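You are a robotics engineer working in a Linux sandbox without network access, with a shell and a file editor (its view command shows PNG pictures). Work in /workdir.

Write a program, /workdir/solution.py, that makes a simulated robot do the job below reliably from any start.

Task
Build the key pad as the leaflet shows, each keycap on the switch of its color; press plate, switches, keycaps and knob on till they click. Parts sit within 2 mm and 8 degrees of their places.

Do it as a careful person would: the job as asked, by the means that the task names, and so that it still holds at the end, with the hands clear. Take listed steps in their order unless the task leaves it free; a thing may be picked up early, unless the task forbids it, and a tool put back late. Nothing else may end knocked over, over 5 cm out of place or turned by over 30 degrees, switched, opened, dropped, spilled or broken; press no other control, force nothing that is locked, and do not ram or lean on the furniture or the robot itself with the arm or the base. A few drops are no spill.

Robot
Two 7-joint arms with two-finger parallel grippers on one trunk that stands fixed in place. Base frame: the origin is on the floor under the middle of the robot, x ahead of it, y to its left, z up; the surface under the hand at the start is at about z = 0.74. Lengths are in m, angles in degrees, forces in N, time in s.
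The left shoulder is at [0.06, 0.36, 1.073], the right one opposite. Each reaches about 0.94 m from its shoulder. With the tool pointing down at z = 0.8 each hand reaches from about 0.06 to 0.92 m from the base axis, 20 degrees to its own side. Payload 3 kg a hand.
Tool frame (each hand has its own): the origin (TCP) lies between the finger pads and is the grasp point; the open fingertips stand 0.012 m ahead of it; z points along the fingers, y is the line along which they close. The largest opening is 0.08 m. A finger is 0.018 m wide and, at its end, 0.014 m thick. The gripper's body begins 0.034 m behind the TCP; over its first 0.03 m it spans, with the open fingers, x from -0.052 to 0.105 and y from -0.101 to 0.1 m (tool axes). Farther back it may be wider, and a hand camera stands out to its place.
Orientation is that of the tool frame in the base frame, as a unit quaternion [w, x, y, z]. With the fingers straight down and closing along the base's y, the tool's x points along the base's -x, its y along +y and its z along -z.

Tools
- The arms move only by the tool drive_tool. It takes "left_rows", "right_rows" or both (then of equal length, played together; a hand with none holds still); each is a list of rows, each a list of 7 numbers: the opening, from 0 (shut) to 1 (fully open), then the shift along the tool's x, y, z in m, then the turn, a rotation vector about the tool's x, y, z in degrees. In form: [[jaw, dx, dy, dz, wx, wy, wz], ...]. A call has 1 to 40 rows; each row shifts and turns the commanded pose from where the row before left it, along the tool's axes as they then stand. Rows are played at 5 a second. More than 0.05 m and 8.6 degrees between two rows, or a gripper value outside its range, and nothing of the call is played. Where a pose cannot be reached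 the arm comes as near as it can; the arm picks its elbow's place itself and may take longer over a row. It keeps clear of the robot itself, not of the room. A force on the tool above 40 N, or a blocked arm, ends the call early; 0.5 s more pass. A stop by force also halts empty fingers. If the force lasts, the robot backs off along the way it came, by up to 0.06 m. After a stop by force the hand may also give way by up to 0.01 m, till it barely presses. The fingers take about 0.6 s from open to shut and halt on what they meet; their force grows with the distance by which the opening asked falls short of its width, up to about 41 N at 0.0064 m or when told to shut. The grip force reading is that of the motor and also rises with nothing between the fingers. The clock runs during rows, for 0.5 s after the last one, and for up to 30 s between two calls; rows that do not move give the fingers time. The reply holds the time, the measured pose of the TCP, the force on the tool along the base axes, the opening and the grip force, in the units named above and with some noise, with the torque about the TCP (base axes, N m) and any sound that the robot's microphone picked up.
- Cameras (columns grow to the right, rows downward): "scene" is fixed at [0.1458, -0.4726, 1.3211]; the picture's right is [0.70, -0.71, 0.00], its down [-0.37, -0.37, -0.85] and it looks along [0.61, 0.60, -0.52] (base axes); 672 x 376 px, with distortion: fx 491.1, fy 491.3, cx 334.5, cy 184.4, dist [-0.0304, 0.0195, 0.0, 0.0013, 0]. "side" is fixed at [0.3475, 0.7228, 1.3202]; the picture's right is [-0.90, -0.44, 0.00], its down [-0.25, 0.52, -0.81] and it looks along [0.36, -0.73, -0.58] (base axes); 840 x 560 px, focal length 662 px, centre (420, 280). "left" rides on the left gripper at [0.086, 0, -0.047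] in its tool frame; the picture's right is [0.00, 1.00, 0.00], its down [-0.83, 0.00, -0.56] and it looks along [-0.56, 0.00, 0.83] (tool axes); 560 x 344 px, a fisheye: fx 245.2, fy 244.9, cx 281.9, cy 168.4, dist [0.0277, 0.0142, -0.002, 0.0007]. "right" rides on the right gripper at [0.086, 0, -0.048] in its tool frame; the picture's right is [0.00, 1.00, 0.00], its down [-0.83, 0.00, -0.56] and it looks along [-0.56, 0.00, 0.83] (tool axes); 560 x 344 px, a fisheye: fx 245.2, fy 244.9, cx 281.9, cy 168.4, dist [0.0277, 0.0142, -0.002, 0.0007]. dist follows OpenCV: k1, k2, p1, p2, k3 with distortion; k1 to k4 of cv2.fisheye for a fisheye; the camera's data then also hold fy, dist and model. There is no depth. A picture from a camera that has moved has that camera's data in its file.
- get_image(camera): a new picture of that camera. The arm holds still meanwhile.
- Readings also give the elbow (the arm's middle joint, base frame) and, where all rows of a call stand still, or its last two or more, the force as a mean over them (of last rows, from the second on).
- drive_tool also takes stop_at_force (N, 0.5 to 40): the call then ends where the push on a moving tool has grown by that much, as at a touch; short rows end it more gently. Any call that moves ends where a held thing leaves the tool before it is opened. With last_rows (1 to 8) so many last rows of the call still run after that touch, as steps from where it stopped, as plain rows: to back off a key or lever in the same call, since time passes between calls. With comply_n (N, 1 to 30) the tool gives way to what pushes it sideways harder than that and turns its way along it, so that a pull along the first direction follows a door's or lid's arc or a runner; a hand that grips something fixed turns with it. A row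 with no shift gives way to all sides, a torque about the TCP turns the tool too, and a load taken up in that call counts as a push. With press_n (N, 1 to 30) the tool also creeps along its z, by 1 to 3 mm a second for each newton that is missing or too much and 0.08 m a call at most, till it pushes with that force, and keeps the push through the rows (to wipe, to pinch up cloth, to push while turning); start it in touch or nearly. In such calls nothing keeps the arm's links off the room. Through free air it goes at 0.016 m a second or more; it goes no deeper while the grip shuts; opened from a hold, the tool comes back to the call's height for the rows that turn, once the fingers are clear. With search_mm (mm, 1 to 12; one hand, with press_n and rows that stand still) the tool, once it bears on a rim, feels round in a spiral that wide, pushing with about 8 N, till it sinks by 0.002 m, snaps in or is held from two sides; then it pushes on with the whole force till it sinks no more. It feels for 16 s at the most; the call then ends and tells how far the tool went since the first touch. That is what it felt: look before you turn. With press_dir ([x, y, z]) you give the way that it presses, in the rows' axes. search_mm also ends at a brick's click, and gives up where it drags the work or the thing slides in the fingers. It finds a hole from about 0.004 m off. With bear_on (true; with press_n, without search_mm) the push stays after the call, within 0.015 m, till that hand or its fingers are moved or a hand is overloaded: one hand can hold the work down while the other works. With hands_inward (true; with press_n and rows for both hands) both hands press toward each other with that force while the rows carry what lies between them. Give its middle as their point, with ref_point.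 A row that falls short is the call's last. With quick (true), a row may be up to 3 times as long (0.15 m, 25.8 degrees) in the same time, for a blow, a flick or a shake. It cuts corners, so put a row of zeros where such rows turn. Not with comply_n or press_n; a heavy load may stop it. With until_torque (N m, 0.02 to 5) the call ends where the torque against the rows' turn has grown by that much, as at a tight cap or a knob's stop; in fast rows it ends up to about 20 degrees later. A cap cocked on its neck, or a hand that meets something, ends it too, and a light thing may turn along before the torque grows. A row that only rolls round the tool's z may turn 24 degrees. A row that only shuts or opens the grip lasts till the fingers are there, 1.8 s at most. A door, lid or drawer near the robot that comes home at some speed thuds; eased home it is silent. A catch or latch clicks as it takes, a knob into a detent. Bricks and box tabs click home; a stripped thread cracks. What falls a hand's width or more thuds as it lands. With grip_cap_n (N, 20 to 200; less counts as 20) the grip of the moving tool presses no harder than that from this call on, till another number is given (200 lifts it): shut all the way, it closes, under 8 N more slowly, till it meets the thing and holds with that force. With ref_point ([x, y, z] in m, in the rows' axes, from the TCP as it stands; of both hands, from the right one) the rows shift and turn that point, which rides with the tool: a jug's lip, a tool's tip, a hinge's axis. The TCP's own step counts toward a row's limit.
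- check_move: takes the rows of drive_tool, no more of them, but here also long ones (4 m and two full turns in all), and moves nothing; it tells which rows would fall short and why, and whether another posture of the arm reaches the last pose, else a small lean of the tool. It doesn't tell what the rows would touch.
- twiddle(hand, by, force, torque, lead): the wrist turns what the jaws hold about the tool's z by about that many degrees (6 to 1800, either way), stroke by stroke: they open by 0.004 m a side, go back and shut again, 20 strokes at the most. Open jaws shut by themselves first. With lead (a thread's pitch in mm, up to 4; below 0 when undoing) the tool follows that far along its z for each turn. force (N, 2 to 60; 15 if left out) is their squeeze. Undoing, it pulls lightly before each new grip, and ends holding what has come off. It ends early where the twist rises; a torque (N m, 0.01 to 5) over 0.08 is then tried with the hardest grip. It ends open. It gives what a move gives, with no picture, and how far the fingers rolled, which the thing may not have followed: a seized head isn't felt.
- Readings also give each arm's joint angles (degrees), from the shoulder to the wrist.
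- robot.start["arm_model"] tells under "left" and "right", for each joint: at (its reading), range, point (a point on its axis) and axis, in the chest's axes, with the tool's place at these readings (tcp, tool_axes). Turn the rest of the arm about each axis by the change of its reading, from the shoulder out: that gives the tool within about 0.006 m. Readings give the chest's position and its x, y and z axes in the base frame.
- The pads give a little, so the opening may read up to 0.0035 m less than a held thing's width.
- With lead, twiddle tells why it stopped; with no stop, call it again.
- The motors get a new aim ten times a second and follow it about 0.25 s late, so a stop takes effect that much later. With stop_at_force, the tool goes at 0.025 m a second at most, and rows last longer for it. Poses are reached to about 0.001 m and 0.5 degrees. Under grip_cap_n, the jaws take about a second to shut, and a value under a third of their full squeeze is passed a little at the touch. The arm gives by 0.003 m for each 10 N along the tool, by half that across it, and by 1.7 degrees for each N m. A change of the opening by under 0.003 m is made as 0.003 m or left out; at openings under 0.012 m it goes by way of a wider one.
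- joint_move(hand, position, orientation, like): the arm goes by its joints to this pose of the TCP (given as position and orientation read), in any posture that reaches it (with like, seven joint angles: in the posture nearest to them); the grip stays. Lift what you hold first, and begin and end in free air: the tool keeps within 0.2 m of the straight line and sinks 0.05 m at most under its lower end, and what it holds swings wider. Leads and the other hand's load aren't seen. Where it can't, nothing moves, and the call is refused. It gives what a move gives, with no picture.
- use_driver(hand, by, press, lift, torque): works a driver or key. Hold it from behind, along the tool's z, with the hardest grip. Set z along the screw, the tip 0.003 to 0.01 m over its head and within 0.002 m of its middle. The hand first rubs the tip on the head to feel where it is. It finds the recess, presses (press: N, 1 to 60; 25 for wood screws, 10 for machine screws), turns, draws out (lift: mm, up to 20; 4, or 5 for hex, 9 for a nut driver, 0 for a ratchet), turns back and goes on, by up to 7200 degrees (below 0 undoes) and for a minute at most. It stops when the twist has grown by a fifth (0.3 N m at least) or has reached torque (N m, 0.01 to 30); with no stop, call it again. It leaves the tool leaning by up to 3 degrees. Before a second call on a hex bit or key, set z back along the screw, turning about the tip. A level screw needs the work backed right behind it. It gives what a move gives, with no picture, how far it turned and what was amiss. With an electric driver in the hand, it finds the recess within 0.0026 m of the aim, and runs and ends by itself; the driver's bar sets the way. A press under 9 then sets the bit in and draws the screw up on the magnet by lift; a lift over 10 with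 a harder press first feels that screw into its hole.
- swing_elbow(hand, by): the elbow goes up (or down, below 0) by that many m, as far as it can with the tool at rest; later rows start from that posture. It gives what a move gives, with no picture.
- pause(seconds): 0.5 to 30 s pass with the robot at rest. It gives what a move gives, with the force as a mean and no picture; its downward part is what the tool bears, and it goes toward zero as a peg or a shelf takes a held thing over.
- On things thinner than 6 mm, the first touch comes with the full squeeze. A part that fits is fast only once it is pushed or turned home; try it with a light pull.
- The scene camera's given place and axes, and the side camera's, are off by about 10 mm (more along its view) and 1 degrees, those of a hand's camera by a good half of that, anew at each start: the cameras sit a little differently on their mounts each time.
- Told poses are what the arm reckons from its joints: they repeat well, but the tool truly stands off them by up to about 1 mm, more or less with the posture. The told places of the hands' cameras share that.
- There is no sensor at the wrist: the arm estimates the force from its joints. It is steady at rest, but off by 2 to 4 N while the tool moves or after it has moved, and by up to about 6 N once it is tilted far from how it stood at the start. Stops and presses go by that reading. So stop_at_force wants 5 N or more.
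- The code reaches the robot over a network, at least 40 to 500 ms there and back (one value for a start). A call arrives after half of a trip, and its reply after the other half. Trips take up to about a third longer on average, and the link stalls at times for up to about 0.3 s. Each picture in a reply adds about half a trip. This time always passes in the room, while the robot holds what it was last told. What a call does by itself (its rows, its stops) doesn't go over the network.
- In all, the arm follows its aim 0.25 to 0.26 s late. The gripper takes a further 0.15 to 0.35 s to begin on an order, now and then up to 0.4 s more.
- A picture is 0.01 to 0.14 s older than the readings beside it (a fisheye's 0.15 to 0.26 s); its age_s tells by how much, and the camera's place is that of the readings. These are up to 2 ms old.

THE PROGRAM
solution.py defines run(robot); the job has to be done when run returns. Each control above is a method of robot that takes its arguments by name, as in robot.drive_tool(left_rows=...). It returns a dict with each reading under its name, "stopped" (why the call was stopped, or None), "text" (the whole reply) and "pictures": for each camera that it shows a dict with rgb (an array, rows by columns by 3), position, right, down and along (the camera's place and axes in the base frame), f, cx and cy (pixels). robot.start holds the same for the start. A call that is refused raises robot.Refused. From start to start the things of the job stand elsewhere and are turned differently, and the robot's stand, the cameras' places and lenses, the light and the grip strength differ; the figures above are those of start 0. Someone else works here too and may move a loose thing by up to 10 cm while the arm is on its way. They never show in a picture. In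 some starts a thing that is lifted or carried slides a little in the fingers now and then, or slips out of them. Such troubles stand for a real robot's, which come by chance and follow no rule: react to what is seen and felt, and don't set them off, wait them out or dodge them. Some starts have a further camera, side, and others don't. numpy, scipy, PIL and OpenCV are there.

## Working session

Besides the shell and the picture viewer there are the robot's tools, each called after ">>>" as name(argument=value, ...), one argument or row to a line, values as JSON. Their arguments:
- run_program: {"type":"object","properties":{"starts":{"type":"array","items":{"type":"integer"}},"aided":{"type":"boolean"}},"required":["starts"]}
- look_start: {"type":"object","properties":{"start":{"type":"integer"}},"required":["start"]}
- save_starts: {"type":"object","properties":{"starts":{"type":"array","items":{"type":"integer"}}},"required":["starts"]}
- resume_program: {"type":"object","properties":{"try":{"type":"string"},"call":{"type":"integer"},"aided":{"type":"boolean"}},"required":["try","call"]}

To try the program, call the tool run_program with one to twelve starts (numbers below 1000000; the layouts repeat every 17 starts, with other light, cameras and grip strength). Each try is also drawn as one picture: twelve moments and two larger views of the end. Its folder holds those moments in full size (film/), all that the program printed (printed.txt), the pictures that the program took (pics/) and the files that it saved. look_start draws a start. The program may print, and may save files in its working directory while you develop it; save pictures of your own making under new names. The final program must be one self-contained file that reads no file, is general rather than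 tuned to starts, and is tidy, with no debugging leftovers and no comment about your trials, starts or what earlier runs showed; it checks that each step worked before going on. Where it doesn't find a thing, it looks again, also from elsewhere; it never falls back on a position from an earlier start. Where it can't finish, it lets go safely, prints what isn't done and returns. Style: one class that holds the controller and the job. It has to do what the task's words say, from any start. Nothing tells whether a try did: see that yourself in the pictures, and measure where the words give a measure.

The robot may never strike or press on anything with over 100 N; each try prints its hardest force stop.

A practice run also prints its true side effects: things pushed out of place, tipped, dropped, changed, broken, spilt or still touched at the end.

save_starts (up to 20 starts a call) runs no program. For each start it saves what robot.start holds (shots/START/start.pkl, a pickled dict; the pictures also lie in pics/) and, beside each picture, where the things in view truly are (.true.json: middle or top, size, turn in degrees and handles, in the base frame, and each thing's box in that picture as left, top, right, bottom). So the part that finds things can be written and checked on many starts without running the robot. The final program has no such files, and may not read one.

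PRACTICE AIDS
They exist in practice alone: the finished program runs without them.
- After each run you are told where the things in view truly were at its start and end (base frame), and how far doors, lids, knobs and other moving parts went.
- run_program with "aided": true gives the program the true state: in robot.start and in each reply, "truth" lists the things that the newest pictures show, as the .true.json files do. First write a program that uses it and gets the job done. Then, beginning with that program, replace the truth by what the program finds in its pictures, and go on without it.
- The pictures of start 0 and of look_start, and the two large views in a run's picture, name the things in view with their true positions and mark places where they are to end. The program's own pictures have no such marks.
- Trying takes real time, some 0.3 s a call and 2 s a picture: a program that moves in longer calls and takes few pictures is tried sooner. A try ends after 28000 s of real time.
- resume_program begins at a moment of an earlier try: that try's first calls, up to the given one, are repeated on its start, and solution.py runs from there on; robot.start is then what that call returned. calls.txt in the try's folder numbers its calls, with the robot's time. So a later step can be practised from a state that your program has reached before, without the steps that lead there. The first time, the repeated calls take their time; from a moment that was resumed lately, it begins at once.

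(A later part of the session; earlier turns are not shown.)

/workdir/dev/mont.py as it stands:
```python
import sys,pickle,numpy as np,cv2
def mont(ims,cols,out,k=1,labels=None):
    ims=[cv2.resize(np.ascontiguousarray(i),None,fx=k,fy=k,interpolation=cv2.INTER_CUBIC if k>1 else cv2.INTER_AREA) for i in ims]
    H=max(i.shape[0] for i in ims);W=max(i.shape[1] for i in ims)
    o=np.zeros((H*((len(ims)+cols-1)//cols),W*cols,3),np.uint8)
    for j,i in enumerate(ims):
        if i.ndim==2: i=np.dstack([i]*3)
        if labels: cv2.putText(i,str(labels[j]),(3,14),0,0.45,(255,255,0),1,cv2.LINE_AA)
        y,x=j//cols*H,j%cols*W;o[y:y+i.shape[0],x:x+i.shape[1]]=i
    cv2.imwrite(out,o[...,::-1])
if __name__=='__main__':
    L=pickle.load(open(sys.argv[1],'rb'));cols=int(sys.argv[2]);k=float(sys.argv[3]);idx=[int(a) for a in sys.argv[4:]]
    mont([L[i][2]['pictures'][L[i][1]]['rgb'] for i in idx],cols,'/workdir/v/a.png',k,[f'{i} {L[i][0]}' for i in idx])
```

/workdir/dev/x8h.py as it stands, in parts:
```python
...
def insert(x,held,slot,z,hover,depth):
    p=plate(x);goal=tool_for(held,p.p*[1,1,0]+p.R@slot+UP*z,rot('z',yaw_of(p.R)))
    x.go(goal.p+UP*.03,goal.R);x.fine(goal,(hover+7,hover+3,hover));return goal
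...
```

```bash
cd /workdir; cat src/a_geom.py
```

```text
"""Builds the key pad: circuit board, plate, six switches, six keycaps and the knob.

Lengths are in metres; angles are in degrees unless they are parts of a rotation vector.
A body's frame has z up and its origin in the middle of its underside; for the board and
the plate it lies in the top face, with x toward the knob.
"""
from types import SimpleNamespace as Record

import cv2
import numpy as np
from scipy.spatial.transform import Rotation

MM = 1e-3
UP = np.array([0.0, 0.0, 1.0])
TOOL_DOWN = np.diag([-1.0, 1.0, -1.0])

# The kit.
KEYS = np.array([[x, y, 0] for y in (15, -15) for x in (-39, -13, 13)]) * MM
SHAFT = np.array([46, 0, 0]) * MM
POSTS = np.array([[x, y, 0] for x in (-59, 59) for y in (-22, 22)]) * MM
# Stacked tapers: (width at the foot, width at the top, z of the foot, z of the top), in mm.
TAPERS = {"switch": [(15.6, 15.6, 5.0, 6.0), (14.8, 12.4, 6.0, 11.0)],
          "keycap": [(18.0, 18.0, 0.0, 5.0), (18.0, 14.5, 5.0, 9.9)]}
BASE_SHAPE = [146.0, 73.9, 14.5, 5.7, 11.3, 17.8]
KNOB_SHAPE = [10.3, 16.0, 10.4]

# The gripper.
TIP = 12.3 * MM


# ---------------------------------------------------------------------------- geometry

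def rot(axis, degrees):
    return Rotation.from_euler(axis, degrees, degrees=True).as_matrix()


def turn(vector):
    return Rotation.from_rotvec(vector).as_matrix()


def turn_of(matrix):
    return Rotation.from_matrix(matrix).as_rotvec()


def yaw_of(matrix):
    return np.degrees(np.arctan2(matrix[1, 0], matrix[0, 0]))


def tilt_of(matrix):
    return np.degrees(np.arccos(np.clip(matrix[2, 2], -1, 1)))


def wrap(degrees, period=360):
    return (degrees + period / 2) % period - period / 2


def norm(v):
    return np.linalg.norm(v, axis=-1)


def unit(v):
    return v / (norm(v)[..., None] + 1e-12)


def body(kind, p, R, colour=None):
    return Record(kind=kind, p=np.array(p, float), R=np.array(R, float), colour=colour, score=0.0)


def moved(thing, p=(0, 0, 0), R=np.eye(3)):
    """A copy of a body whose pose is given in the frame (p, R)."""
    return body(thing.kind, p + R @ thing.p, R @ thing.R, thing.colour)


def box(frame, low, high):
    """A box given by two corners (mm) in a frame: its middle, its axes and its half sizes."""
    low, high = np.array(low) * MM, np.array(high) * MM
    return frame.p + frame.R @ ((low + high) / 2), frame.R, np.abs(high - low) / 2


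def hidden(eye, points, boxes):
    """Which points the boxes hide from the eye."""
    out = np.zeros(len(points), bool)
    for middle, R, half in boxes:
        start, way = (eye - middle) @ R, (points - eye) @ R + 1e-12
        a, b = (-half - start) / way, (half - start) / way
        enter, leave = np.minimum(a, b).max(1), np.maximum(a, b).min(1)
        out |= (enter < leave) & (enter < 1) & (leave > 0)
    return out


def finger_boxes(tool, opening):
    g = opening / 2 / MM
    return [box(tool, (-w, s * (g + a), z0), (w, s * (g + b), z1)) for s in (-1, 1)
            for w, a, b, z0, z1 in ((10, 0.5, 15, -8, 13), (12, 6, 32, -40, -6))]


# ---------------------------------------------------------------------------- cameras

def make_view(picture):
    """A picture with its camera; 'light' is the picture in linear brightness."""
    u, _, vt = np.linalg.svd(np.array([picture["right"], picture["down"], picture["along"]], float).T)
    rgb = np.asarray(picture["rgb"], np.float32) / 255
    view = Record(told_p=np.array(picture["position"], float), told_R=u @ vt, rgb=rgb,
                  f=np.array([picture["f"], picture.get("fy", picture["f"])]),
                  c=np.array([picture["cx"], picture["cy"]]),
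                  k=np.array(picture.get("dist", np.zeros(5)), float),
                  fisheye=picture.get("model") == "fisheye",
                  light=cv2.GaussianBlur(rgb ** 2.2, (0, 0), 0.6), blocks=[])
    set_mount(view, np.zeros(6))
    return view


def set_mount(view, mount):
    """Corrects the camera's told place by a shift and a turn in its own axes."""
    view.p = view.told_p + view.told_R @ mount[:3]
    view.R = view.told_R @ turn(mount[3:])


def project(view, points):
    q = (np.asarray(points) - view.p) @ view.R
    k = view.k
    if view.fisheye:
        r = np.hypot(q[..., 0], q[..., 1]) + 1e-12
        t = np.arctan2(r, q[..., 2])
        s = t * t
        flat = q[..., :2] * (t * (1 + s * (k[0] + s * (k[1] + s * (k[2] + s * k[3])))) / r)[..., None]
    else:
        depth = np.maximum(q[..., 2], 1e-3)
        x, y = np.clip(q[..., 0] / depth, -2, 2), np.clip(q[..., 1] / depth, -2, 2)
        s = x * x + y * y
        g = np.maximum(1 + s * (k[0] + s * (k[1] + s * k[4])), 0.8)
        flat = np.stack([x * g + 2 * k[2] * x * y + k[3] * (s + 2 * x * x),
                         y * g + k[2] * (s + 2 * y * y) + 2 * k[3] * x * y], -1)
    return flat * view.f + view.c


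def in_picture(view, uv, margin=4):
    rows, cols = view.rgb.shape[:2]
    ok = (uv[..., 0] > margin) & (uv[..., 0] < cols - margin) & (uv[..., 1] > margin) & (uv[..., 1] < rows - margin)
    if view.fisheye:
        ok &= norm((uv - view.c) / view.f) < 1.12 - margin / view.f[0]
    return ok


def sample(image, uv):
    """The image's values at an array of pixel positions, rows by columns by 2."""
    return cv2.remap(image, uv.astype(np.float32), None, cv2.INTER_CUBIC, borderMode=cv2.BORDER_REPLICATE)


# ---------------------------------------------------------------------------- fitting edges

def square(middle, width, depth, z, count, share=0.7):
    """Points along the sides of a level rectangle (mm), with their outward normals."""
    points, normals = [], []
    for n, a, b in (((1, 0), width, depth), ((-1, 0), width, depth), ((0, 1), depth, width), ((0, -1), depth, width)):
        along = np.linspace(-share, share, count)[:, None] * b / 2 * np.array([-n[1], n[0], 0])
        points.append(middle + (along + np.array([n[0] * a / 2, n[1] * a / 2, z])) * MM)
        normals.append(np.tile([n[0], n[1], 0.0], (count, 1)))
    return np.vstack(points), np.vstack(normals)


def ring(middle, radius, z, count):
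    a = np.arange(count) * 2 * np.pi / count
    normals = np.c_[np.cos(a), np.sin(a), 0 * a]
    return middle + (radius * normals + z * UP) * MM, normals


def join(pieces):
    return tuple(np.concatenate(column) for column in zip(*pieces))


def level_edges(points, normals, keep=slice(None)):
    """Level edges as (points, tangents, the way out of the body)."""
    return points[keep], np.cross(UP, normals)[keep], normals[keep]


def taper_outline(eye, foot, top, z0, z1, count=7):
    """The edges of a square taper that lie on its outline as seen from the eye."""
    signs = np.array([[1, -1], [1, 1], [-1, 1], [-1, -1]]) / 2
    low, high = np.c_[signs * foot, [z0] * 4] * MM, np.c_[signs * top, [z1] * 4] * MM
    sides = unit(np.cross(np.roll(low, -1, 0) - low, high - low))
    edges = []
    for i in range(4):
        j = (i + 1) % 4
        edges += [(low[i], low[j], sides[i], -UP), (high[i], high[j], sides[i], UP),
                  (low[j], high[j], sides[i], sides[j])]
    pieces = [(np.zeros((0, 3)),) * 3]
    for a, b, n1, n2 in edges:
        if (n1 @ (eye - a) > 0) != (n2 @ (eye - a) > 0) and norm(b - a) > 2.5 * MM:
            steps = np.linspace(0.15, 0.85, count) if norm(b - a) > 9 * MM else np.linspace(0.3, 0.7, 3)
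            points = a + steps[:, None] * (b - a)
            pieces.append((points, np.tile(unit(b - a), (len(steps), 1)), np.tile(n1 + n2, (len(steps), 1))))
    return join(pieces), np.vstack([low, high])


def edges_of(thing, view):
    """The edges of a body that a view shows well, by cue: {cue: (points, tangents, ways out)}."""
    eye = (view.p - thing.p) @ thing.R

    def away(points, normals):
        return ((eye - points) * normals).sum(1) < 0

    if thing.kind == "plate":
        holes = [square(k, 14.3, 14.3, 0, 4, 0.6) for k in KEYS] + [square(SHAFT, 14.7, 14.7, 0, 4, 0.6)]
        points, normals = join([square(0 * UP, 132, 58, 0, 20, 0.9)] + [(p, -n) for p, n in holes])
        return {"bright": level_edges(points, normals, away(points, normals))}
    if thing.kind == "board":
        middles = KEYS * [0.996, 0.994, 0] - [0.15 * MM, 0, 0]
        return {"line": level_edges(*join([square(k, 11.93, 11.93, 0.4, 4, 0.6) for k in middles]))}
    if thing.kind == "base":
        length, width, height, fillet, flange, level = BASE_SHAPE
        points, normals = square(0 * UP, length - 2 * fillet, width - 2 * fillet, height - fillet, 24, 0.85)
        beyond = away(points, normals)
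        graze = np.cross(np.cross(UP, normals), points - eye)
        points = points + unit(graze) * np.sign((graze * normals).sum(1))[:, None] * fillet * MM
        rings, out = join([ring(post, flange / 2, level, 20) for post in POSTS])
        behind = (unit((rings - eye) * [1, 1, 0]) * out).sum(1) > 0.6
        return {"dark": level_edges(points, normals, beyond),
                "brass": level_edges(rings, out, ~behind)}
    if thing.kind == "knob":
        radius, height, side = KNOB_SHAPE
        rim = level_edges(*ring(0 * UP, radius, height, 40))
        rim = tuple(column[away(rim[0], rim[2])] for column in rim)
        pieces, reach = [rim], np.hypot(*eye[:2])
        if reach > 2 * side * MM:
            for sign in (-1, 1):
                a = np.arctan2(eye[1], eye[0]) + sign * np.arccos(side * MM / reach)
                out = np.tile([np.cos(a), np.sin(a), 0], (6, 1))
                pieces.append(((out * side + np.outer(np.linspace(4, 14, 6), UP)) * MM, np.tile(UP, (6, 1)), out))
        return {"any": join(pieces)}
    outlines = [taper_outline(eye, *taper) for taper in TAPERS[thing.kind]]
    hulls = [cv2.convexHull(project(view, corners @ thing.R.T + thing.p).astype(np.float32)) for _, corners in outlines]
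    pieces = []
    for (edges, _), other in zip(outlines, hulls[::-1]):
        uv = project(view, edges[0] @ thing.R.T + thing.p)
        keep = np.array([cv2.pointPolygonTest(other, (float(u), float(v)), True) < 0.1 for u, v in uv], bool)
        if thing.kind == "switch":
            keep &= ~hidden(eye, edges[0], [(13.2 * MM * UP, np.eye(3), np.array([3.2, 3.2, 2.8]) * MM)])
        pieces.append(tuple(column[keep] for column in edges))
    return {"colour": join(pieces)}


def inner_colour(thing, view):
    """The colour that a switch or keycap has in a view, as a unit vector."""
    z = TAPERS[thing.kind][-1][3]
    points = np.vstack([ring(0 * UP, 4.5, z, 12)[0], ring(0 * UP, 4.5, z - 4, 12)[0]])
    colours = sample(view.light, project(view, points @ thing.R.T + thing.p)[None])[0]
    return unit(np.median(unit(np.maximum(colours, 1e-5)), 0))


def find_edges(view, uv, normals, cue, reach, colour=None):
    """Searches along each normal for the edge; gives its offset (px) and how clear it is (0 to 1)."""
    steps = np.arange(-reach - 2.5, reach + 2.51, 0.25)
    across = np.c_[-normals[:, 1], normals[:, 0]][:, None]
    line = uv[:, None] + steps[None, :, None] * normals[:, None]
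    light = np.maximum(sum(sample(view.light, line + o * across) for o in (-0.9, 0, 0.9)) / 3, 0)
    if cue == "colour" and reach <= 2:
        value = np.einsum("nsc,nc->ns", light, unit(light[:, 2:9].mean(1) - light[:, -9:-2].mean(1)))
    elif cue in ("colour", "brass"):
        light = np.sqrt(light)
        colour = unit(np.sqrt([1.0, 0.45, 0.06] if cue == "brass" else colour))
        outside = unit(light[:, -5:].mean(1) + 0.05)
        apart = colour - outside * (outside @ colour)[:, None]
        value = np.einsum("nsc,nc->ns", light, apart / np.maximum(norm(apart), 0.15)[:, None])
    else:
        value = light.mean(2)
    if cue == "line":
        strength = value[:, 10:-10] - (value[:, :-20] + value[:, 20:]) / 2
    else:
        strength = (value[:, :-8] - value[:, 8:])[:, 6:-6]
        strength = {"dark": -strength, "any": np.abs(strength)}.get(cue, strength)
    offsets, rows = steps[10:-10], np.arange(len(uv))
    best = np.clip((strength * (1 - 0.4 * (offsets / reach) ** 2)).argmax(1), 1, len(offsets) - 2)
    for _ in range(3):
        best = np.clip(best + (strength[rows, best + 1] > strength[rows, best]).astype(int)
                       - (strength[rows, best - 1] > strength[rows, best]), 1, len(offsets) - 2)
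    a, b, c = (strength[rows, best + d] for d in (-1, 0, 1))
    shift = np.clip(0.5 * (a - c) / np.minimum(a - 2 * b + c, -1e-9), -1, 1)
    level = light.mean(2)[rows, best + 10]
    clear = np.clip(b / ({"any": 0.12, "colour": 0.2, "brass": 0.2}.get(cue, 0.3) * level + 0.003) - 0.15, 0, 1)
    return offsets[best] + 0.25 * shift, clear * (b >= np.maximum(a, c))


def observe(thing, view, reach):
    """Matches a body's edges in a view: (points of the body, normals, pixels, weights)."""
    pieces = [(np.zeros((0, 3)), np.zeros((0, 2)), np.zeros((0, 2)), np.zeros(0))]
    for cue, (points, tangents, ways) in edges_of(thing, view).items():
        world = points @ thing.R.T + thing.p
        uv = project(view, world)
        keep = in_picture(view, uv) & ~hidden(view.p, world, view.blocks)
        if not keep.any():
            continue
        points, world, uv = points[keep], world[keep], uv[keep]
        tangents = project(view, world + tangents[keep] @ thing.R.T * 1e-4) - uv
        normals = unit(np.c_[tangents[:, 1], -tangents[:, 0]])
        normals *= np.sign(((project(view, world + ways[keep] @ thing.R.T * 1e-4) - uv) * normals).sum(1))[:, None]
        colour = inner_colour(thing, view) if cue == "colour" else None
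        offsets, clear = find_edges(view, uv, normals, cue, reach, colour)
        pieces.append((points, normals, uv + offsets[:, None] * normals, clear))
    return join(pieces)


def fit(things, views, slack, reaches=(5, 3, 2, 1.5), mount=None):
    """Moves bodies until their edges lie on those in the views.

    slack says how far the first poses may be off: x, y, z in mm, then degrees about these
    axes. A mount that is given is refined along with the poses. Each body gets a score:
    the share of its visible edges that were found where they belong.
    """
    size = 6 * len(things) + 6
    sigma = np.r_[np.tile(np.r_[np.array(slack[:3]) * MM, np.radians(slack[3:])], len(things)),
                  np.r_[[8 * MM] * 3, [0.015] * 3] * (mount is not None)] + 1e-7
    total = np.zeros(size)
    if mount is not None:
        total[-6:] = mount
    for reach in reaches:
        matches = [(i, view, observe(thing, view, reach)) for i, thing in enumerate(things) for view in views]
        for _ in range(4):
            hessian, slope = np.diag(sigma ** -2), total / sigma ** 2
            found, seen = np.zeros(len(things)), np.zeros(len(things))
            for i, view, (points, normals, pixels, clear) in matches:
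                arms = points @ things[i].R.T
                world = arms + things[i].p
                uv = project(view, world)
                error = ((uv - pixels) * normals).sum(1)
                pull = np.stack([((project(view, world + 1e-5 * e) - uv) * normals).sum(1) for e in np.eye(3)], 1) * 1e5
                rows = np.zeros((len(error), size))
                rows[:, 6 * i:6 * i + 6] = np.c_[pull, np.cross(arms, pull)]
                rows[:, -6:] = -np.c_[pull @ view.told_R, np.cross(world - view.p, pull) @ view.R]
                weight = clear / (1 + (error / (0.3 * reach)) ** 2) / (0.35 * reach) ** 2
                hessian += rows.T @ (rows * weight[:, None])
                slope += rows.T @ (weight * error)
                found[i] += ((np.abs(error) < 0.8) & (clear > 0.2)).sum()
                seen[i] += len(error)
            step = -sigma * np.linalg.solve(hessian * np.outer(sigma, sigma), slope * sigma)
            total += step
            for i, thing in enumerate(things):
                thing.p = thing.p + step[6 * i:6 * i + 3]
                thing.R = turn(step[6 * i + 3:6 * i + 6]) @ thing.R
                thing.score, thing.edges = found[i] / max(seen[i], 8), int(found[i])
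            if mount is not None:
                mount[:] = total[-6:]
                for view in views:
                    set_mount(view, mount)
```

```bash
cd /workdir; cat dev/x_base.py; cat dev/x8h.py; cat dev/tl.py
```

```text
import pickle
np.set_printoptions(suppress=True,linewidth=170,precision=2)
def tbody(t):
    n=t['name'];p=np.array(t['centre'],float);R=rot('z',t['yaw'])
    if n=='switch plate': p[2]=t['foot_top_z'][1];return body('plate',p,R)
    if n=='pad circuit board': p[2]-=.0098;return body('board',p,R)
    p[2]=t['foot_top_z'][0]
    if n=='pad base': return body('base',p,R)
    if n=='volume knob': return body('knob',p,R)
    return body(n.split()[1],p,R,n.split()[0])
def down(yaw): return rot('z',yaw)@TOOL_DOWN
class X:
    def __init__(s,robot,h,mount=None):
        s.r=robot;s.h=h;s.last=robot.start;s.log=[];s.truth={};s.note(robot.start)
        s.jaw=min(1,s.last[h+'_gripper_width']/.08) if s.last[h+'_gripper_force']<10 else 0
        s.mount=np.zeros(6) if mount is None else np.array(mount)
    def note(s,r):
        if s.h+'_position' in r: s.last=r
        for t in r.get('truth',[]) or []: s.truth[t['name']]=t
        return r
    def tool(s):
        q=s.last[s.h+'_orientation'];return body('tool',s.last[s.h+'_position'],Rotation.from_quat([q[1],q[2],q[3],q[0]]).as_matrix())
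    def width(s): return s.last[s.h+'_gripper_width']
    def say(s,tag,ref=None):
        r=s.last;h=s.h;t=s.tool()
        extra=[l for l in r['text'].split('\n') if not l.startswith(('left','right','chest','t:','truth','stops so'))]
        print(f"{tag:8s}",(t.p-(0 if ref is None else ref.p))*1e3,'F',r.get(h+'_mean force',r[h+'_ft_force']),'w',r[h+'_gripper_width'],r[h+'_gripper_force'],[e[:70] for e in extra] or '')
    def drive(s,rows,**kw):
        for i in range(0,len(rows),40):
            r=s.note(s.r.drive_tool(**{s.h+'_rows':[[s.jaw,*map(float,q)] for q in rows[i:i+40]]},**kw))
            if r['stopped']: break
        if r['stopped'] and 'limit' in r['stopped']: s.say('OVER');raise SystemError(r['stopped'])
        return r
    def go(s,p=None,R=None,jaw=None,step=.03,still=1,tag=None,**kw):
        t=s.tool();p0,R0=t.p,t.R
        d=np.zeros(3) if p is None else np.round(np.array(p,float)-p0,3)
        if jaw is not None: s.jaw=jaw
        w=np.zeros(3) if R is None else turn_of(R0.T@R);n=max(1,int(np.ceil(max(norm(d)/step,np.degrees(norm(w))/8))))
        r=s.drive([[*((R0@turn(w*i/n)).T@d/n),*(np.degrees(w)/n)] for i in range(n)]+[[0]*6]*still,**kw)
        if tag: s.say(tag)
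        return r
    def by(s,d,**kw): return s.go(s.tool().p+np.array(d)*MM,**kw)
    def force(s): return np.array(s.last.get(s.h+'_mean force',s.last[s.h+'_ft_force']))
    def fine(s,goal,heights):
        for z in heights:
            t=s.tool();s.go(goal.p+UP*z*MM,goal.R if norm(turn_of(t.R.T@goal.R))>.007 else None,step=.005)
        print('  miss',(s.tool().p-goal.p-UP*z*MM)*1e3,np.degrees(turn_of(s.tool().R@goal.R.T)))
    def push(s,ref,limit=34,gain=.25,dz=2):
        s.go(still=2);f0=s.force();tot=np.zeros(3);heard=False
        for k in range(24):
            f=s.force()-f0;d=np.r_[np.round(f[:2]*gain),-dz];tot+=d
            r=s.by(d,still=2);s.say('push',ref)
            if 'heard' in r['text']: heard=True;break
            if norm(s.force())>limit: break
        print('  total',tot);s.by(-tot,step=.004);s.say('eased',ref);return heard
    def look(s,tag=''):
        r=s.note(s.r.get_image(camera=s.h));s.log.append((tag,s.h,{**s.last,**r}))
        v=make_view(r['pictures'][s.h]);set_mount(v,s.mount);v.tool=s.tool();v.blocks=finger_boxes(v.tool,s.width());return v
    def view(s,c,hh,yaw,o=.03,tag='',tilt=np.eye(3)):
        s.go(np.array(c)+UP*hh+rot('z',yaw)@[o,0,0],down(yaw)@tilt,still=4);return s.look(tag)
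    def save(s): pickle.dump(s.log,open('log.pkl','wb'))
    def show(s,b,tag=''): print('  ',tag,b.kind,b.p*1e3,'yaw %.2f tilt %.2f score %.2f'%(yaw_of(b.R),tilt_of(b.R),b.score))
def rel(thing,frame):
    b=body(thing.kind,(thing.p-frame.p)@frame.R,frame.R.T@thing.R,thing.colour);b.score=thing.score;return b
def tool_for(held,p,R):
    Rt=R@held.R.T;return body('tool',p-Rt@held.p,Rt)
def run(robot):
    x=X(robot,'left',[-4.899e-3,-1.869e-3,5.58e-3,*np.radians([-0.304,0.303,-0.637])])
    try: go(x)
    finally: x.save()
def plate(x,tag=''):
    b=tbody(x.truth['switch plate']);V=[x.view(b.p,.07,-87,.03,tag)]
    fit([b],V,(3,3,1,.1,.1,3));x.show(b,tag);return b
def over(x,name,yaw):
    b=tbody(x.truth[name]);x.go(x.tool().p*[1,1,0]+UP*.85,jaw=.5);x.view(b.p,.07,yaw,.02,name)
    b=tbody(x.truth[name]);yaw=yaw+wrap(yaw_of(b.R)-yaw,90)
    V=[x.view(b.p,.05,yaw,.04,name),x.view(b.p,.04,yaw,.0,name)]
    fit([b],V,(3,3,.01,.1,.1,5));x.show(b)
    b.R=rot('z',yaw+wrap(yaw_of(b.R)-yaw,90));return b
def pick(x,name,ztip,yaw,jaw=0,**kw):
    for _ in range(3):
        b=over(x,name,yaw);g=body('tool',b.p+UP*(TIP+ztip*MM),b.R@TOOL_DOWN)
        x.go(jaw=.36,still=2);x.fine(g,(15,4,0));x.go(jaw=jaw,still=5,**kw);x.say('grip',g);v=x.look('grip');held=rel(b,v.tool);held.p[1]=0
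        if not x.by((0,0,60),step=.015,tag='lift')['stopped'] and x.width()>.008: break
    else: raise SystemError
    v=x.look('lift');x.show(held,'held');print(x.truth[name],v.tool.p);return held
def insert(x,held,slot,z,hover,depth):
    p=plate(x);goal=tool_for(held,p.p*[1,1,0]+p.R@slot+UP*z,rot('z',yaw_of(p.R)))
    x.go(goal.p+UP*.03,goal.R);x.fine(goal,(hover+7,hover+3,hover));return goal
def release(x,goal,name):
    x.look('pushed');x.go(jaw=(x.width()+.005)/.08,still=3);x.say('open',goal);x.look('open');x.by((0,0,30),step=.01);x.look('after');print(x.truth[name])
"""dev helpers: load the sources, draw overlays"""
import sys,pickle,glob,json,time
sys.path.insert(0,'/workdir/dev')
from mont import mont
for _f in sorted(glob.glob('/workdir/src/[a-y]_*.py')): exec(compile(open(_f).read(),_f,'exec'))
np.set_printoptions(suppress=True,linewidth=170,precision=3)
def logview(e,mount=None):
    tag,h,r=e[:3];v=make_view(r['pictures'][h])
    if mount is not None:set_mount(v,mount)
    if h+'_position' in r:
        q=r[h+'_orientation'];v.tool=body('tool',r[h+'_position'],Rotation.from_quat([q[1],q[2],q[3],q[0]]).as_matrix())
        v.blocks=finger_boxes(v.tool,r[h+'_gripper_width'])
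    return v
def overlay(v,things,k=4,size=None,reach=1.5,gamma=.7):
    things=things if isinstance(things,list) else [things]
    im=cv2.resize((255*v.rgb**gamma).astype(np.uint8),None,fx=k,fy=k,interpolation=cv2.INTER_CUBIC)
    for t in things:
        P,n,q,w=observe(t,v,reach);uv=project(v,P@t.R.T+t.p)
        for a,b,c,m in zip(uv,q,w,n):
            good=abs((a-b)@m)<.8 and c>.2
            cv2.circle(im,tuple(np.round((a+.5)*k-.5).astype(int).tolist()),1,(0,255,255) if good else (255,0,255),-1)
    if size:
        u=(project(v,things[0].p+things[0].R@UP*.007)*k).astype(int);s=int(size*k//2)
        im=np.pad(im,((s,s),(s,s),(0,0)));u=np.clip(u,0,[im.shape[1]-2*s,im.shape[0]-2*s]);im=im[u[1]:u[1]+2*s,u[0]:u[0]+2*s]
    return np.ascontiguousarray(im)
def tbody(t):
    n=t['name'];p=np.array(t['centre'],float);R=rot('z',t['yaw'])
    if n=='switch plate': p[2]=t['foot_top_z'][1];return body('plate',p,R)
    if n=='pad circuit board': p[2]-=.0098;return body('board',p,R)
    p[2]=t['foot_top_z'][0]
    if n=='pad base': return body('base',p,R)
    if n=='volume knob': return body('knob',p,R)
    return body(n.split()[1],p,R,n.split()[0])
```

```bash
cd /workdir; ls shots/0 shots/0/pics shots/1/pics; cat dev/mont.py; cat dev/lf.py; python3 - <<'E'
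import pickle,json,glob
s=pickle.load(open('shots/0/start.pkl','rb'))
print(s.keys())
print(json.dumps(s['arm_model'])[:3000])
print({k:(v if k!='rgb' else v.shape) for k,v in s['pictures']['scene'].items()})
for i in range(17):
    s=pickle.load(open(f'shots/{i}/start.pkl','rb'))
    print(i,list(s['pictures']),s['left_position'],s['right_position'],s['chest position'],s['pictures']['scene']['position'],s['pictures']['scene']['along'])
print(open(glob.glob('shots/0/pics/*scene*.true.json')[0]).read()[:5000])
E
```

```text
shots/0:
pics
start.pkl

shots/0/pics:
000_left.json
000_left.png
000_left.true.json
000_right.json
000_right.png
000_right.true.json
000_scene.json
000_scene.png
000_scene.true.json
000_side.json
000_side.png
000_side.true.json

shots/1/pics:
000_left.json
000_left.png
000_left.true.json
000_right.json
000_right.png
000_right.true.json
000_scene.json
000_scene.png
000_scene.true.json
000_side.json
000_side.png
000_side.true.json
import sys,pickle,numpy as np,cv2
def mont(ims,cols,out,k=1,labels=None):
    ims=[cv2.resize(np.ascontiguousarray(i),None,fx=k,fy=k,interpolation=cv2.INTER_CUBIC if k>1 else cv2.INTER_AREA) for i in ims]
    H=max(i.shape[0] for i in ims);W=max(i.shape[1] for i in ims)
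    o=np.zeros((H*((len(ims)+cols-1)//cols),W*cols,3),np.uint8)
    for j,i in enumerate(ims):
        if i.ndim==2: i=np.dstack([i]*3)
        if labels: cv2.putText(i,str(labels[j]),(3,14),0,0.45,(255,255,0),1,cv2.LINE_AA)
        y,x=j//cols*H,j%cols*W;o[y:y+i.shape[0],x:x+i.shape[1]]=i
    cv2.imwrite(out,o[...,::-1])
if __name__=='__main__':
    L=pickle.load(open(sys.argv[1],'rb'));cols=int(sys.argv[2]);k=float(sys.argv[3]);idx=[int(a) for a in sys.argv[4:]]
    mont([L[i][2]['pictures'][L[i][1]]['rgb'] for i in idx],cols,'/workdir/v/a.png',k,[f'{i} {L[i][0]}' for i in idx])
from fit0 import *
def cams(s):
    d=pickle.load(open(f'/workdir/shots/{s}/start.pkl','rb'));return {k:Cam(v) for k,v in d['pictures'].items()}
def frame(x):
    R=Rz(x[2]);ex=R[:,1]*-1;back=R[:,0];up=back*np.sin(np.radians(x[3]))+np.array([0,0,np.cos(np.radians(x[3]))])
    return np.array([x[0],x[1],.74]),ex,up,back
if __name__=='__main__':
  for s,c,uv,x0 in [(0,'side',[(1,190),(265,77),(357,252),(161,419)],[.85,.1,0]),(5,'side',[(175.7,18),(503,1),(498,205.5),(220,220)],[.55,-.1,180])]:
    C=cams(s)[c]
    def res(x):
        o,ex,up,b=frame(x);W,H=x[4:6]
        return (C.proj(np.array([o-ex*W/2+up*H,o+ex*W/2+up*H,o+ex*W/2,o-ex*W/2]))-uv).ravel()
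    r=least_squares(res,x0+[30,.35,.3]);print(r.x.round(3),r.fun.round(1))
    o,ex,up,b=frame(r.x)
    cv2.imwrite(f'/workdir/v/l{s}.png',C.rect(o+up*.14,ex,-up,.4,.32,.0005)[...,::-1])
  mont([cv2.imread(f'/workdir/v/l{s}.png')[...,::-1] for s in (0,5)],2,'/workdir/v/a.png')
dict_keys(['stopped', 'text', 't', 'left_position', 'left_orientation', 'left_ft_force', 'left_ft_torque', 'left_gripper_width', 'left_gripper_force', 'left_joint angles', 'left_elbow', 'right_position', 'right_orientation', 'right_ft_force', 'right_ft_torque', 'right_gripper_width', 'right_gripper_force', 'right_joint angles', 'right_elbow', 'chest position', 'chest axes', 'pictures', 'arm_model'])
{"left": {"at": [9.83, -16.76, 7.17, 137.46, 2.4, 59.19, 15.4], "range": [[-164.0, 164.0], [-99.0, 99.0], [-164.0, 164.0], [6.0, 174.0], [-164.0, 164.0], [-33.0, 179.0], [-209.0, 119.0]], "point": [[0.06, 0.36, 0.0], [0.06, 0.36, 0.0], [-0.0298, 0.3756, 0.3026], [0.0457, 0.352, 0.3262], [0.4033, 0.2494, 0.2004], [0.4033, 0.2494, 0.2004], [0.4881, 0.226, 0.0934]], "axis": [[0.0, 0.0, -1.0], [0.1708, 0.9853, 0.0], [0.2842, -0.0493, -0.9575], [0.2873, 0.9572, 0.036], [-0.8279, 0.2292, 0.512], [0.2668, 0.9637, 0.0001], [-0.0003, 0.0, 1.0]], "slides": [false, false, false, false, false, false, false], "tcp": [0.4882, 0.226, -0.0066], "tool_axes": [[-1.0, 0.0014, -0.0003], [0.0014, 1.0, 0.0], [0.0003, 0.0, -1.0]]}, "right": {"at": [5.17, -7.78, 3.34, 127.62, 0.5, 60.18, 8.23], "range": [[-164.0, 164.0], [-99.0, 99.0], [-164.0, 164.0], [6.0, 174.0], [-164.0, 164.0], [-33.0, 179.0], [-209.0, 119.0]], "point": [[0.06, -0.36, 0.0], [0.06, -0.36, 0.0], [0.0174, -0.3639, 0.3131], [0.0982, -0.3517, 0.3242], [0.4684, -0.2975, 0.2047], [0.4684, -0.2975, 0.2047], [0.5554, -0.2849, 0.0976]], "axis": [[0.0, 0.0, 1.0], [-0.0901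, 0.9959, 0.0], [-0.1349, -0.0122, 0.9908], [-0.1475, 0.989, -0.0079], [0.8584, 0.124, -0.4977], [-0.1432, 0.9897, -0.0003], [-0.0004, -0.0004, -1.0]], "slides": [false, false, false, false, false, false, false], "tcp": [0.5554, -0.2849, -0.0024], "tool_axes": [[-1.0, 0.0, 0.0004], [0.0, 1.0, -0.0004], [-0.0004, -0.0004, -1.0]]}}
{'position': array([ 0.1458, -0.4726,  1.3211]), 'right': array([ 0.7031, -0.7111,  0.    ]), 'down': array([-0.37  , -0.3658, -0.854 ]), 'along': array([ 0.6073,  0.6004, -0.5203]), 'f': 491.1, 'cx': 334.5, 'cy': 184.4, 'fy': 491.3, 'dist': array([-0.0304,  0.0195,  0.    ,  0.0013,  0.    ]), 'model': 'radial', 'age_s': 0.027, 'rgb': (376, 672, 3)}
0 ['scene', 'right', 'left', 'side'] [0.4882, 0.226, 1.0664] [0.5554, -0.2849, 1.0705] [0.0001, -0.0001, 1.073] [ 0.1458 -0.4726  1.3211] [ 0.6073  0.6004 -0.5203]
1 ['scene', 'right', 'left', 'side'] [0.5675, 0.2224, 1.0569] [0.6335, -0.1666, 1.0031] [-0.0001, 0.0001, 1.073] [1.1447 0.5163 1.3651] [-0.5121 -0.6254 -0.5888]
2 ['scene', 'right', 'left', 'side'] [0.6033, 0.2169, 1.0035] [0.613, -0.3162, 1.0462] [0.0001, -0.0, 1.073] [ 1.2217 -0.2136  1.4049] [-0.7241  0.2305 -0.65  ]
3 ['scene', 'right', 'left', 'side'] [0.5446, 0.2335, 1.0561] [0.576, -0.239, 1.0437] [0.0001, -0.0, 1.0729] [1.2538 0.0241 1.3628] [-0.8068  0.04   -0.5895]
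4 ['scene', 'right', 'left', 'side'] [0.6383, 0.1161, 1.0854] [0.6062, -0.3264, 1.043] [-0.0, 0.0002, 1.073] [0.9012 0.3402 1.4981] [-0.1987 -0.6134 -0.7644]
5 ['scene', 'right', 'left', 'side'] [0.5074, 0.3098, 1.0834] [0.5805, -0.1574, 1.0457] [-0.0001, -0.0001, 1.073] [1.1035 0.583  1.4278] [-0.5341 -0.6022 -0.5934]
6 ['scene', 'right', 'left', 'side'] [0.5111, 0.3242, 1.0165] [0.6577, -0.1749, 1.0509] [0.0001, -0.0001, 1.073] [1.0654 0.6269 1.4198] [-0.446  -0.6629 -0.6014]
7 ['scene', 'right', 'left', 'side'] [0.5934, 0.2263, 1.0428] [0.6455, -0.1955, 1.0623] [-0.0, 0.0, 1.0729] [1.2344 0.6073 1.0465] [-0.6217 -0.7614 -0.1838]
8 ['scene', 'right', 'left', 'side'] [0.6197, 0.2029, 1.0245] [0.5692, -0.2532, 1.0232] [-0.0001, 0.0001, 1.073] [1.1454 0.3153 1.4815] [-0.4897 -0.4881 -0.7225]
9 ['scene', 'right', 'left', 'side'] [0.5884, 0.1829, 1.0816] [0.5874, -0.3738, 1.0667] [-0.0001, -0.0002, 1.0732] [1.1788 0.4224 1.4617] [-0.5358 -0.5648 -0.6276]
10 ['scene', 'right', 'left', 'side'] [0.5707, 0.3254, 1.0678] [0.5766, -0.2573, 1.0345] [-0.0001, -0.0002, 1.0729] [1.0107 0.4154 1.6335] [-0.3073 -0.5179 -0.7983]
11 ['scene', 'right', 'left', 'side'] [0.5116, 0.1603, 1.0879] [0.5539, -0.2083, 1.0849] [0.0, 0.0, 1.073] [ 0.9654 -0.0311  1.7099] [-0.2172 -0.0527 -0.9747]
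12 ['scene', 'right', 'left', 'side'] [0.4853, 0.2519, 1.0491] [0.6163, -0.1545, 1.0201] [0.0, -0.0001, 1.0731] [0.9811 0.3583 1.6107] [-0.2491 -0.469  -0.8473]
13 ['scene', 'right', 'left', 'side'] [0.5143, 0.2065, 0.9994] [0.6208, -0.2938, 1.0688] [-0.0001, 0.0001, 1.0731] [1.2492 0.4485 1.3692] [-0.6259 -0.5745 -0.5275]
14 ['scene', 'right', 'left', 'side'] [0.5287, 0.2869, 1.0843] [0.5311, -0.2455, 1.0472] [0.0002, 0.0, 1.0728] [1.2024 0.5368 1.409 ] [-0.6148 -0.5578 -0.5576]
15 ['scene', 'right', 'left', 'side'] [0.5422, 0.2569, 1.0275] [0.5329, -0.242, 1.0062] [-0.0, 0.0, 1.0731] [ 0.9949 -0.3431  1.4983] [-0.4137  0.4777 -0.7751]
16 ['scene', 'right', 'left', 'side'] [0.5725, 0.2423, 1.025] [0.5666, -0.2968, 1.009] [0.0001, 0.0001, 1.0728] [ 0.9302 -0.0635  1.7317] [-0.2555 -0.0042 -0.9668]
{"time_s": 0.0, "things": [{"name": "pad base", "centre": [0.651, 0.102, 0.754], "size": [0.146, 0.074, 0.029], "yaw": -152.0, "tilt": 0, "foot_top_z": [0.74, 0.769], "box": [271, 212, 332, 267]}, {"name": "pad circuit board", "centre": [0.735, 0.304, 0.768], "size": [0.132, 0.058, 0.023], "yaw": -105.0, "tilt": 0, "foot_top_z": [0.756, 0.779], "box": [248, 167, 295, 199]}, {"name": "switch plate", "centre": [0.643, 0.328, 0.757], "size": [0.132, 0.058, 0.003], "yaw": -105.0, "tilt": 0, "foot_top_z": [0.756, 0.759], "box": [209, 177, 255, 212]}, {"name": "red switch", "centre": [0.648, -0.072, 0.752], "size": [0.016, 0.016, 0.015], "yaw": 47.0, "tilt": 0, "foot_top_z": [0.744, 0.759], "box": [365, 276, 375, 286]}, {"name": "yellow switch", "centre": [0.737, -0.028, 0.752], "size": [0.016, 0.016, 0.015], "yaw": -27.0, "tilt": 0, "foot_top_z": [0.744, 0.759], "box": [377, 242, 389, 252]}, {"name": "blue switch", "centre": [0.882, -0.189, 0.748], "size": [0.016, 0.016, 0.015], "yaw":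 142.0, "tilt": 0, "foot_top_z": [0.74, 0.755], "box": [493, 247, 505, 256]}, {"name": "green switch", "centre": [0.65, -0.033, 0.752], "size": [0.016, 0.016, 0.015], "yaw": -176.0, "tilt": 0, "foot_top_z": [0.744, 0.759], "box": [348, 265, 360, 276]}, {"name": "orange switch", "centre": [0.684, -0.037, 0.752], "size": [0.016, 0.016, 0.015], "yaw": -94.0, "tilt": 0, "foot_top_z": [0.744, 0.759], "box": [363, 257, 374, 268]}, {"name": "purple switch", "centre": [0.574, -0.118, 0.748], "size": [0.016, 0.016, 0.015], "yaw": -18.0, "tilt": 0, "foot_top_z": [0.74, 0.755], "box": [354, 314, 368, 326]}, {"name": "red keycap", "centre": [0.76, -0.09, 0.749], "size": [0.018, 0.018, 0.01], "yaw": 170.0, "tilt": 0, "foot_top_z": [0.744, 0.754], "box": [410, 251, 424, 263]}, {"name": "yellow keycap", "centre": [0.762, -0.125, 0.749], "size": [0.018, 0.018, 0.01], "yaw": -90.0, "tilt": 0, "foot_top_z": [0.744, 0.754], "box": [426, 259, 441, 271]}, {"name": "blue keycap", "centre": [0.736, -0.167, 0.749], "size": [0.018, 0.018, 0.01], "yaw": 76.0, "tilt": 0, "foot_top_z": [0.744, 0.754], "box": [438, 277, 452, 290]}, {"name": "green keycap", "centre": [0.662, -0.123, 0.749], "size": [0.018, 0.018, 0.01], "yaw": -113.0, "tilt": 0, "foot_top_z": [0.744, 0.754], "box": [391, 286, 405, 299]}, {"name": "orange keycap", "centre": [0.647, -0.166, 0.749], "size": [0.018, 0.018, 0.01], "yaw": 104.0, "tilt": 0, "foot_top_z": [0.744, 0.754], "box": [406, 303, 421, 317]}, {"name": "purple keycap", "centre": [0.722, -0.124, 0.749], "size": [0.018, 0.018, 0.01], "yaw": -35.0, "tilt": 0, "foot_top_z": [0.744, 0.754], "box": [414, 270, 427, 281]}, {"name": "volume knob", "centre": [0.616, -0.126, 0.752], "size": [0.021, 0.021, 0.017], "yaw": -19.0, "tilt": 0, "foot_top_z": [0.744, 0.761], "box": [376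, 297, 389, 314]}]}
```

View /workdir/start0/pics/000_scene.png

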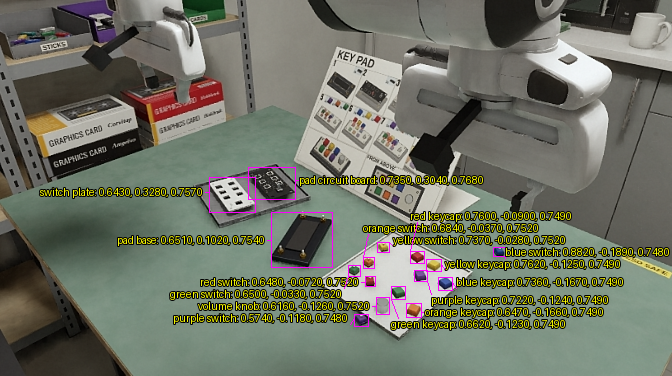

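```bash
cd /workdir; python3 - <<'E'
import sys;sys.path.insert(0,'dev')
from tl import *
S=[pickle.load(open(f'shots/{i}/start.pkl','rb')) for i in range(17)]
mont([s['pictures']['scene']['rgb'] for s in S[:9]],3,'v/a.png',1,list(range(9)))
mont([s['pictures']['scene']['rgb'] for s in S[9:]],3,'v/b.png',1,list(range(9,17)))
print([('side' in s['pictures']) for s in S])
E
```

```text
[True, True, True, True, True, True, True, True, True, True, True, True, True, True, True, True, True]
```

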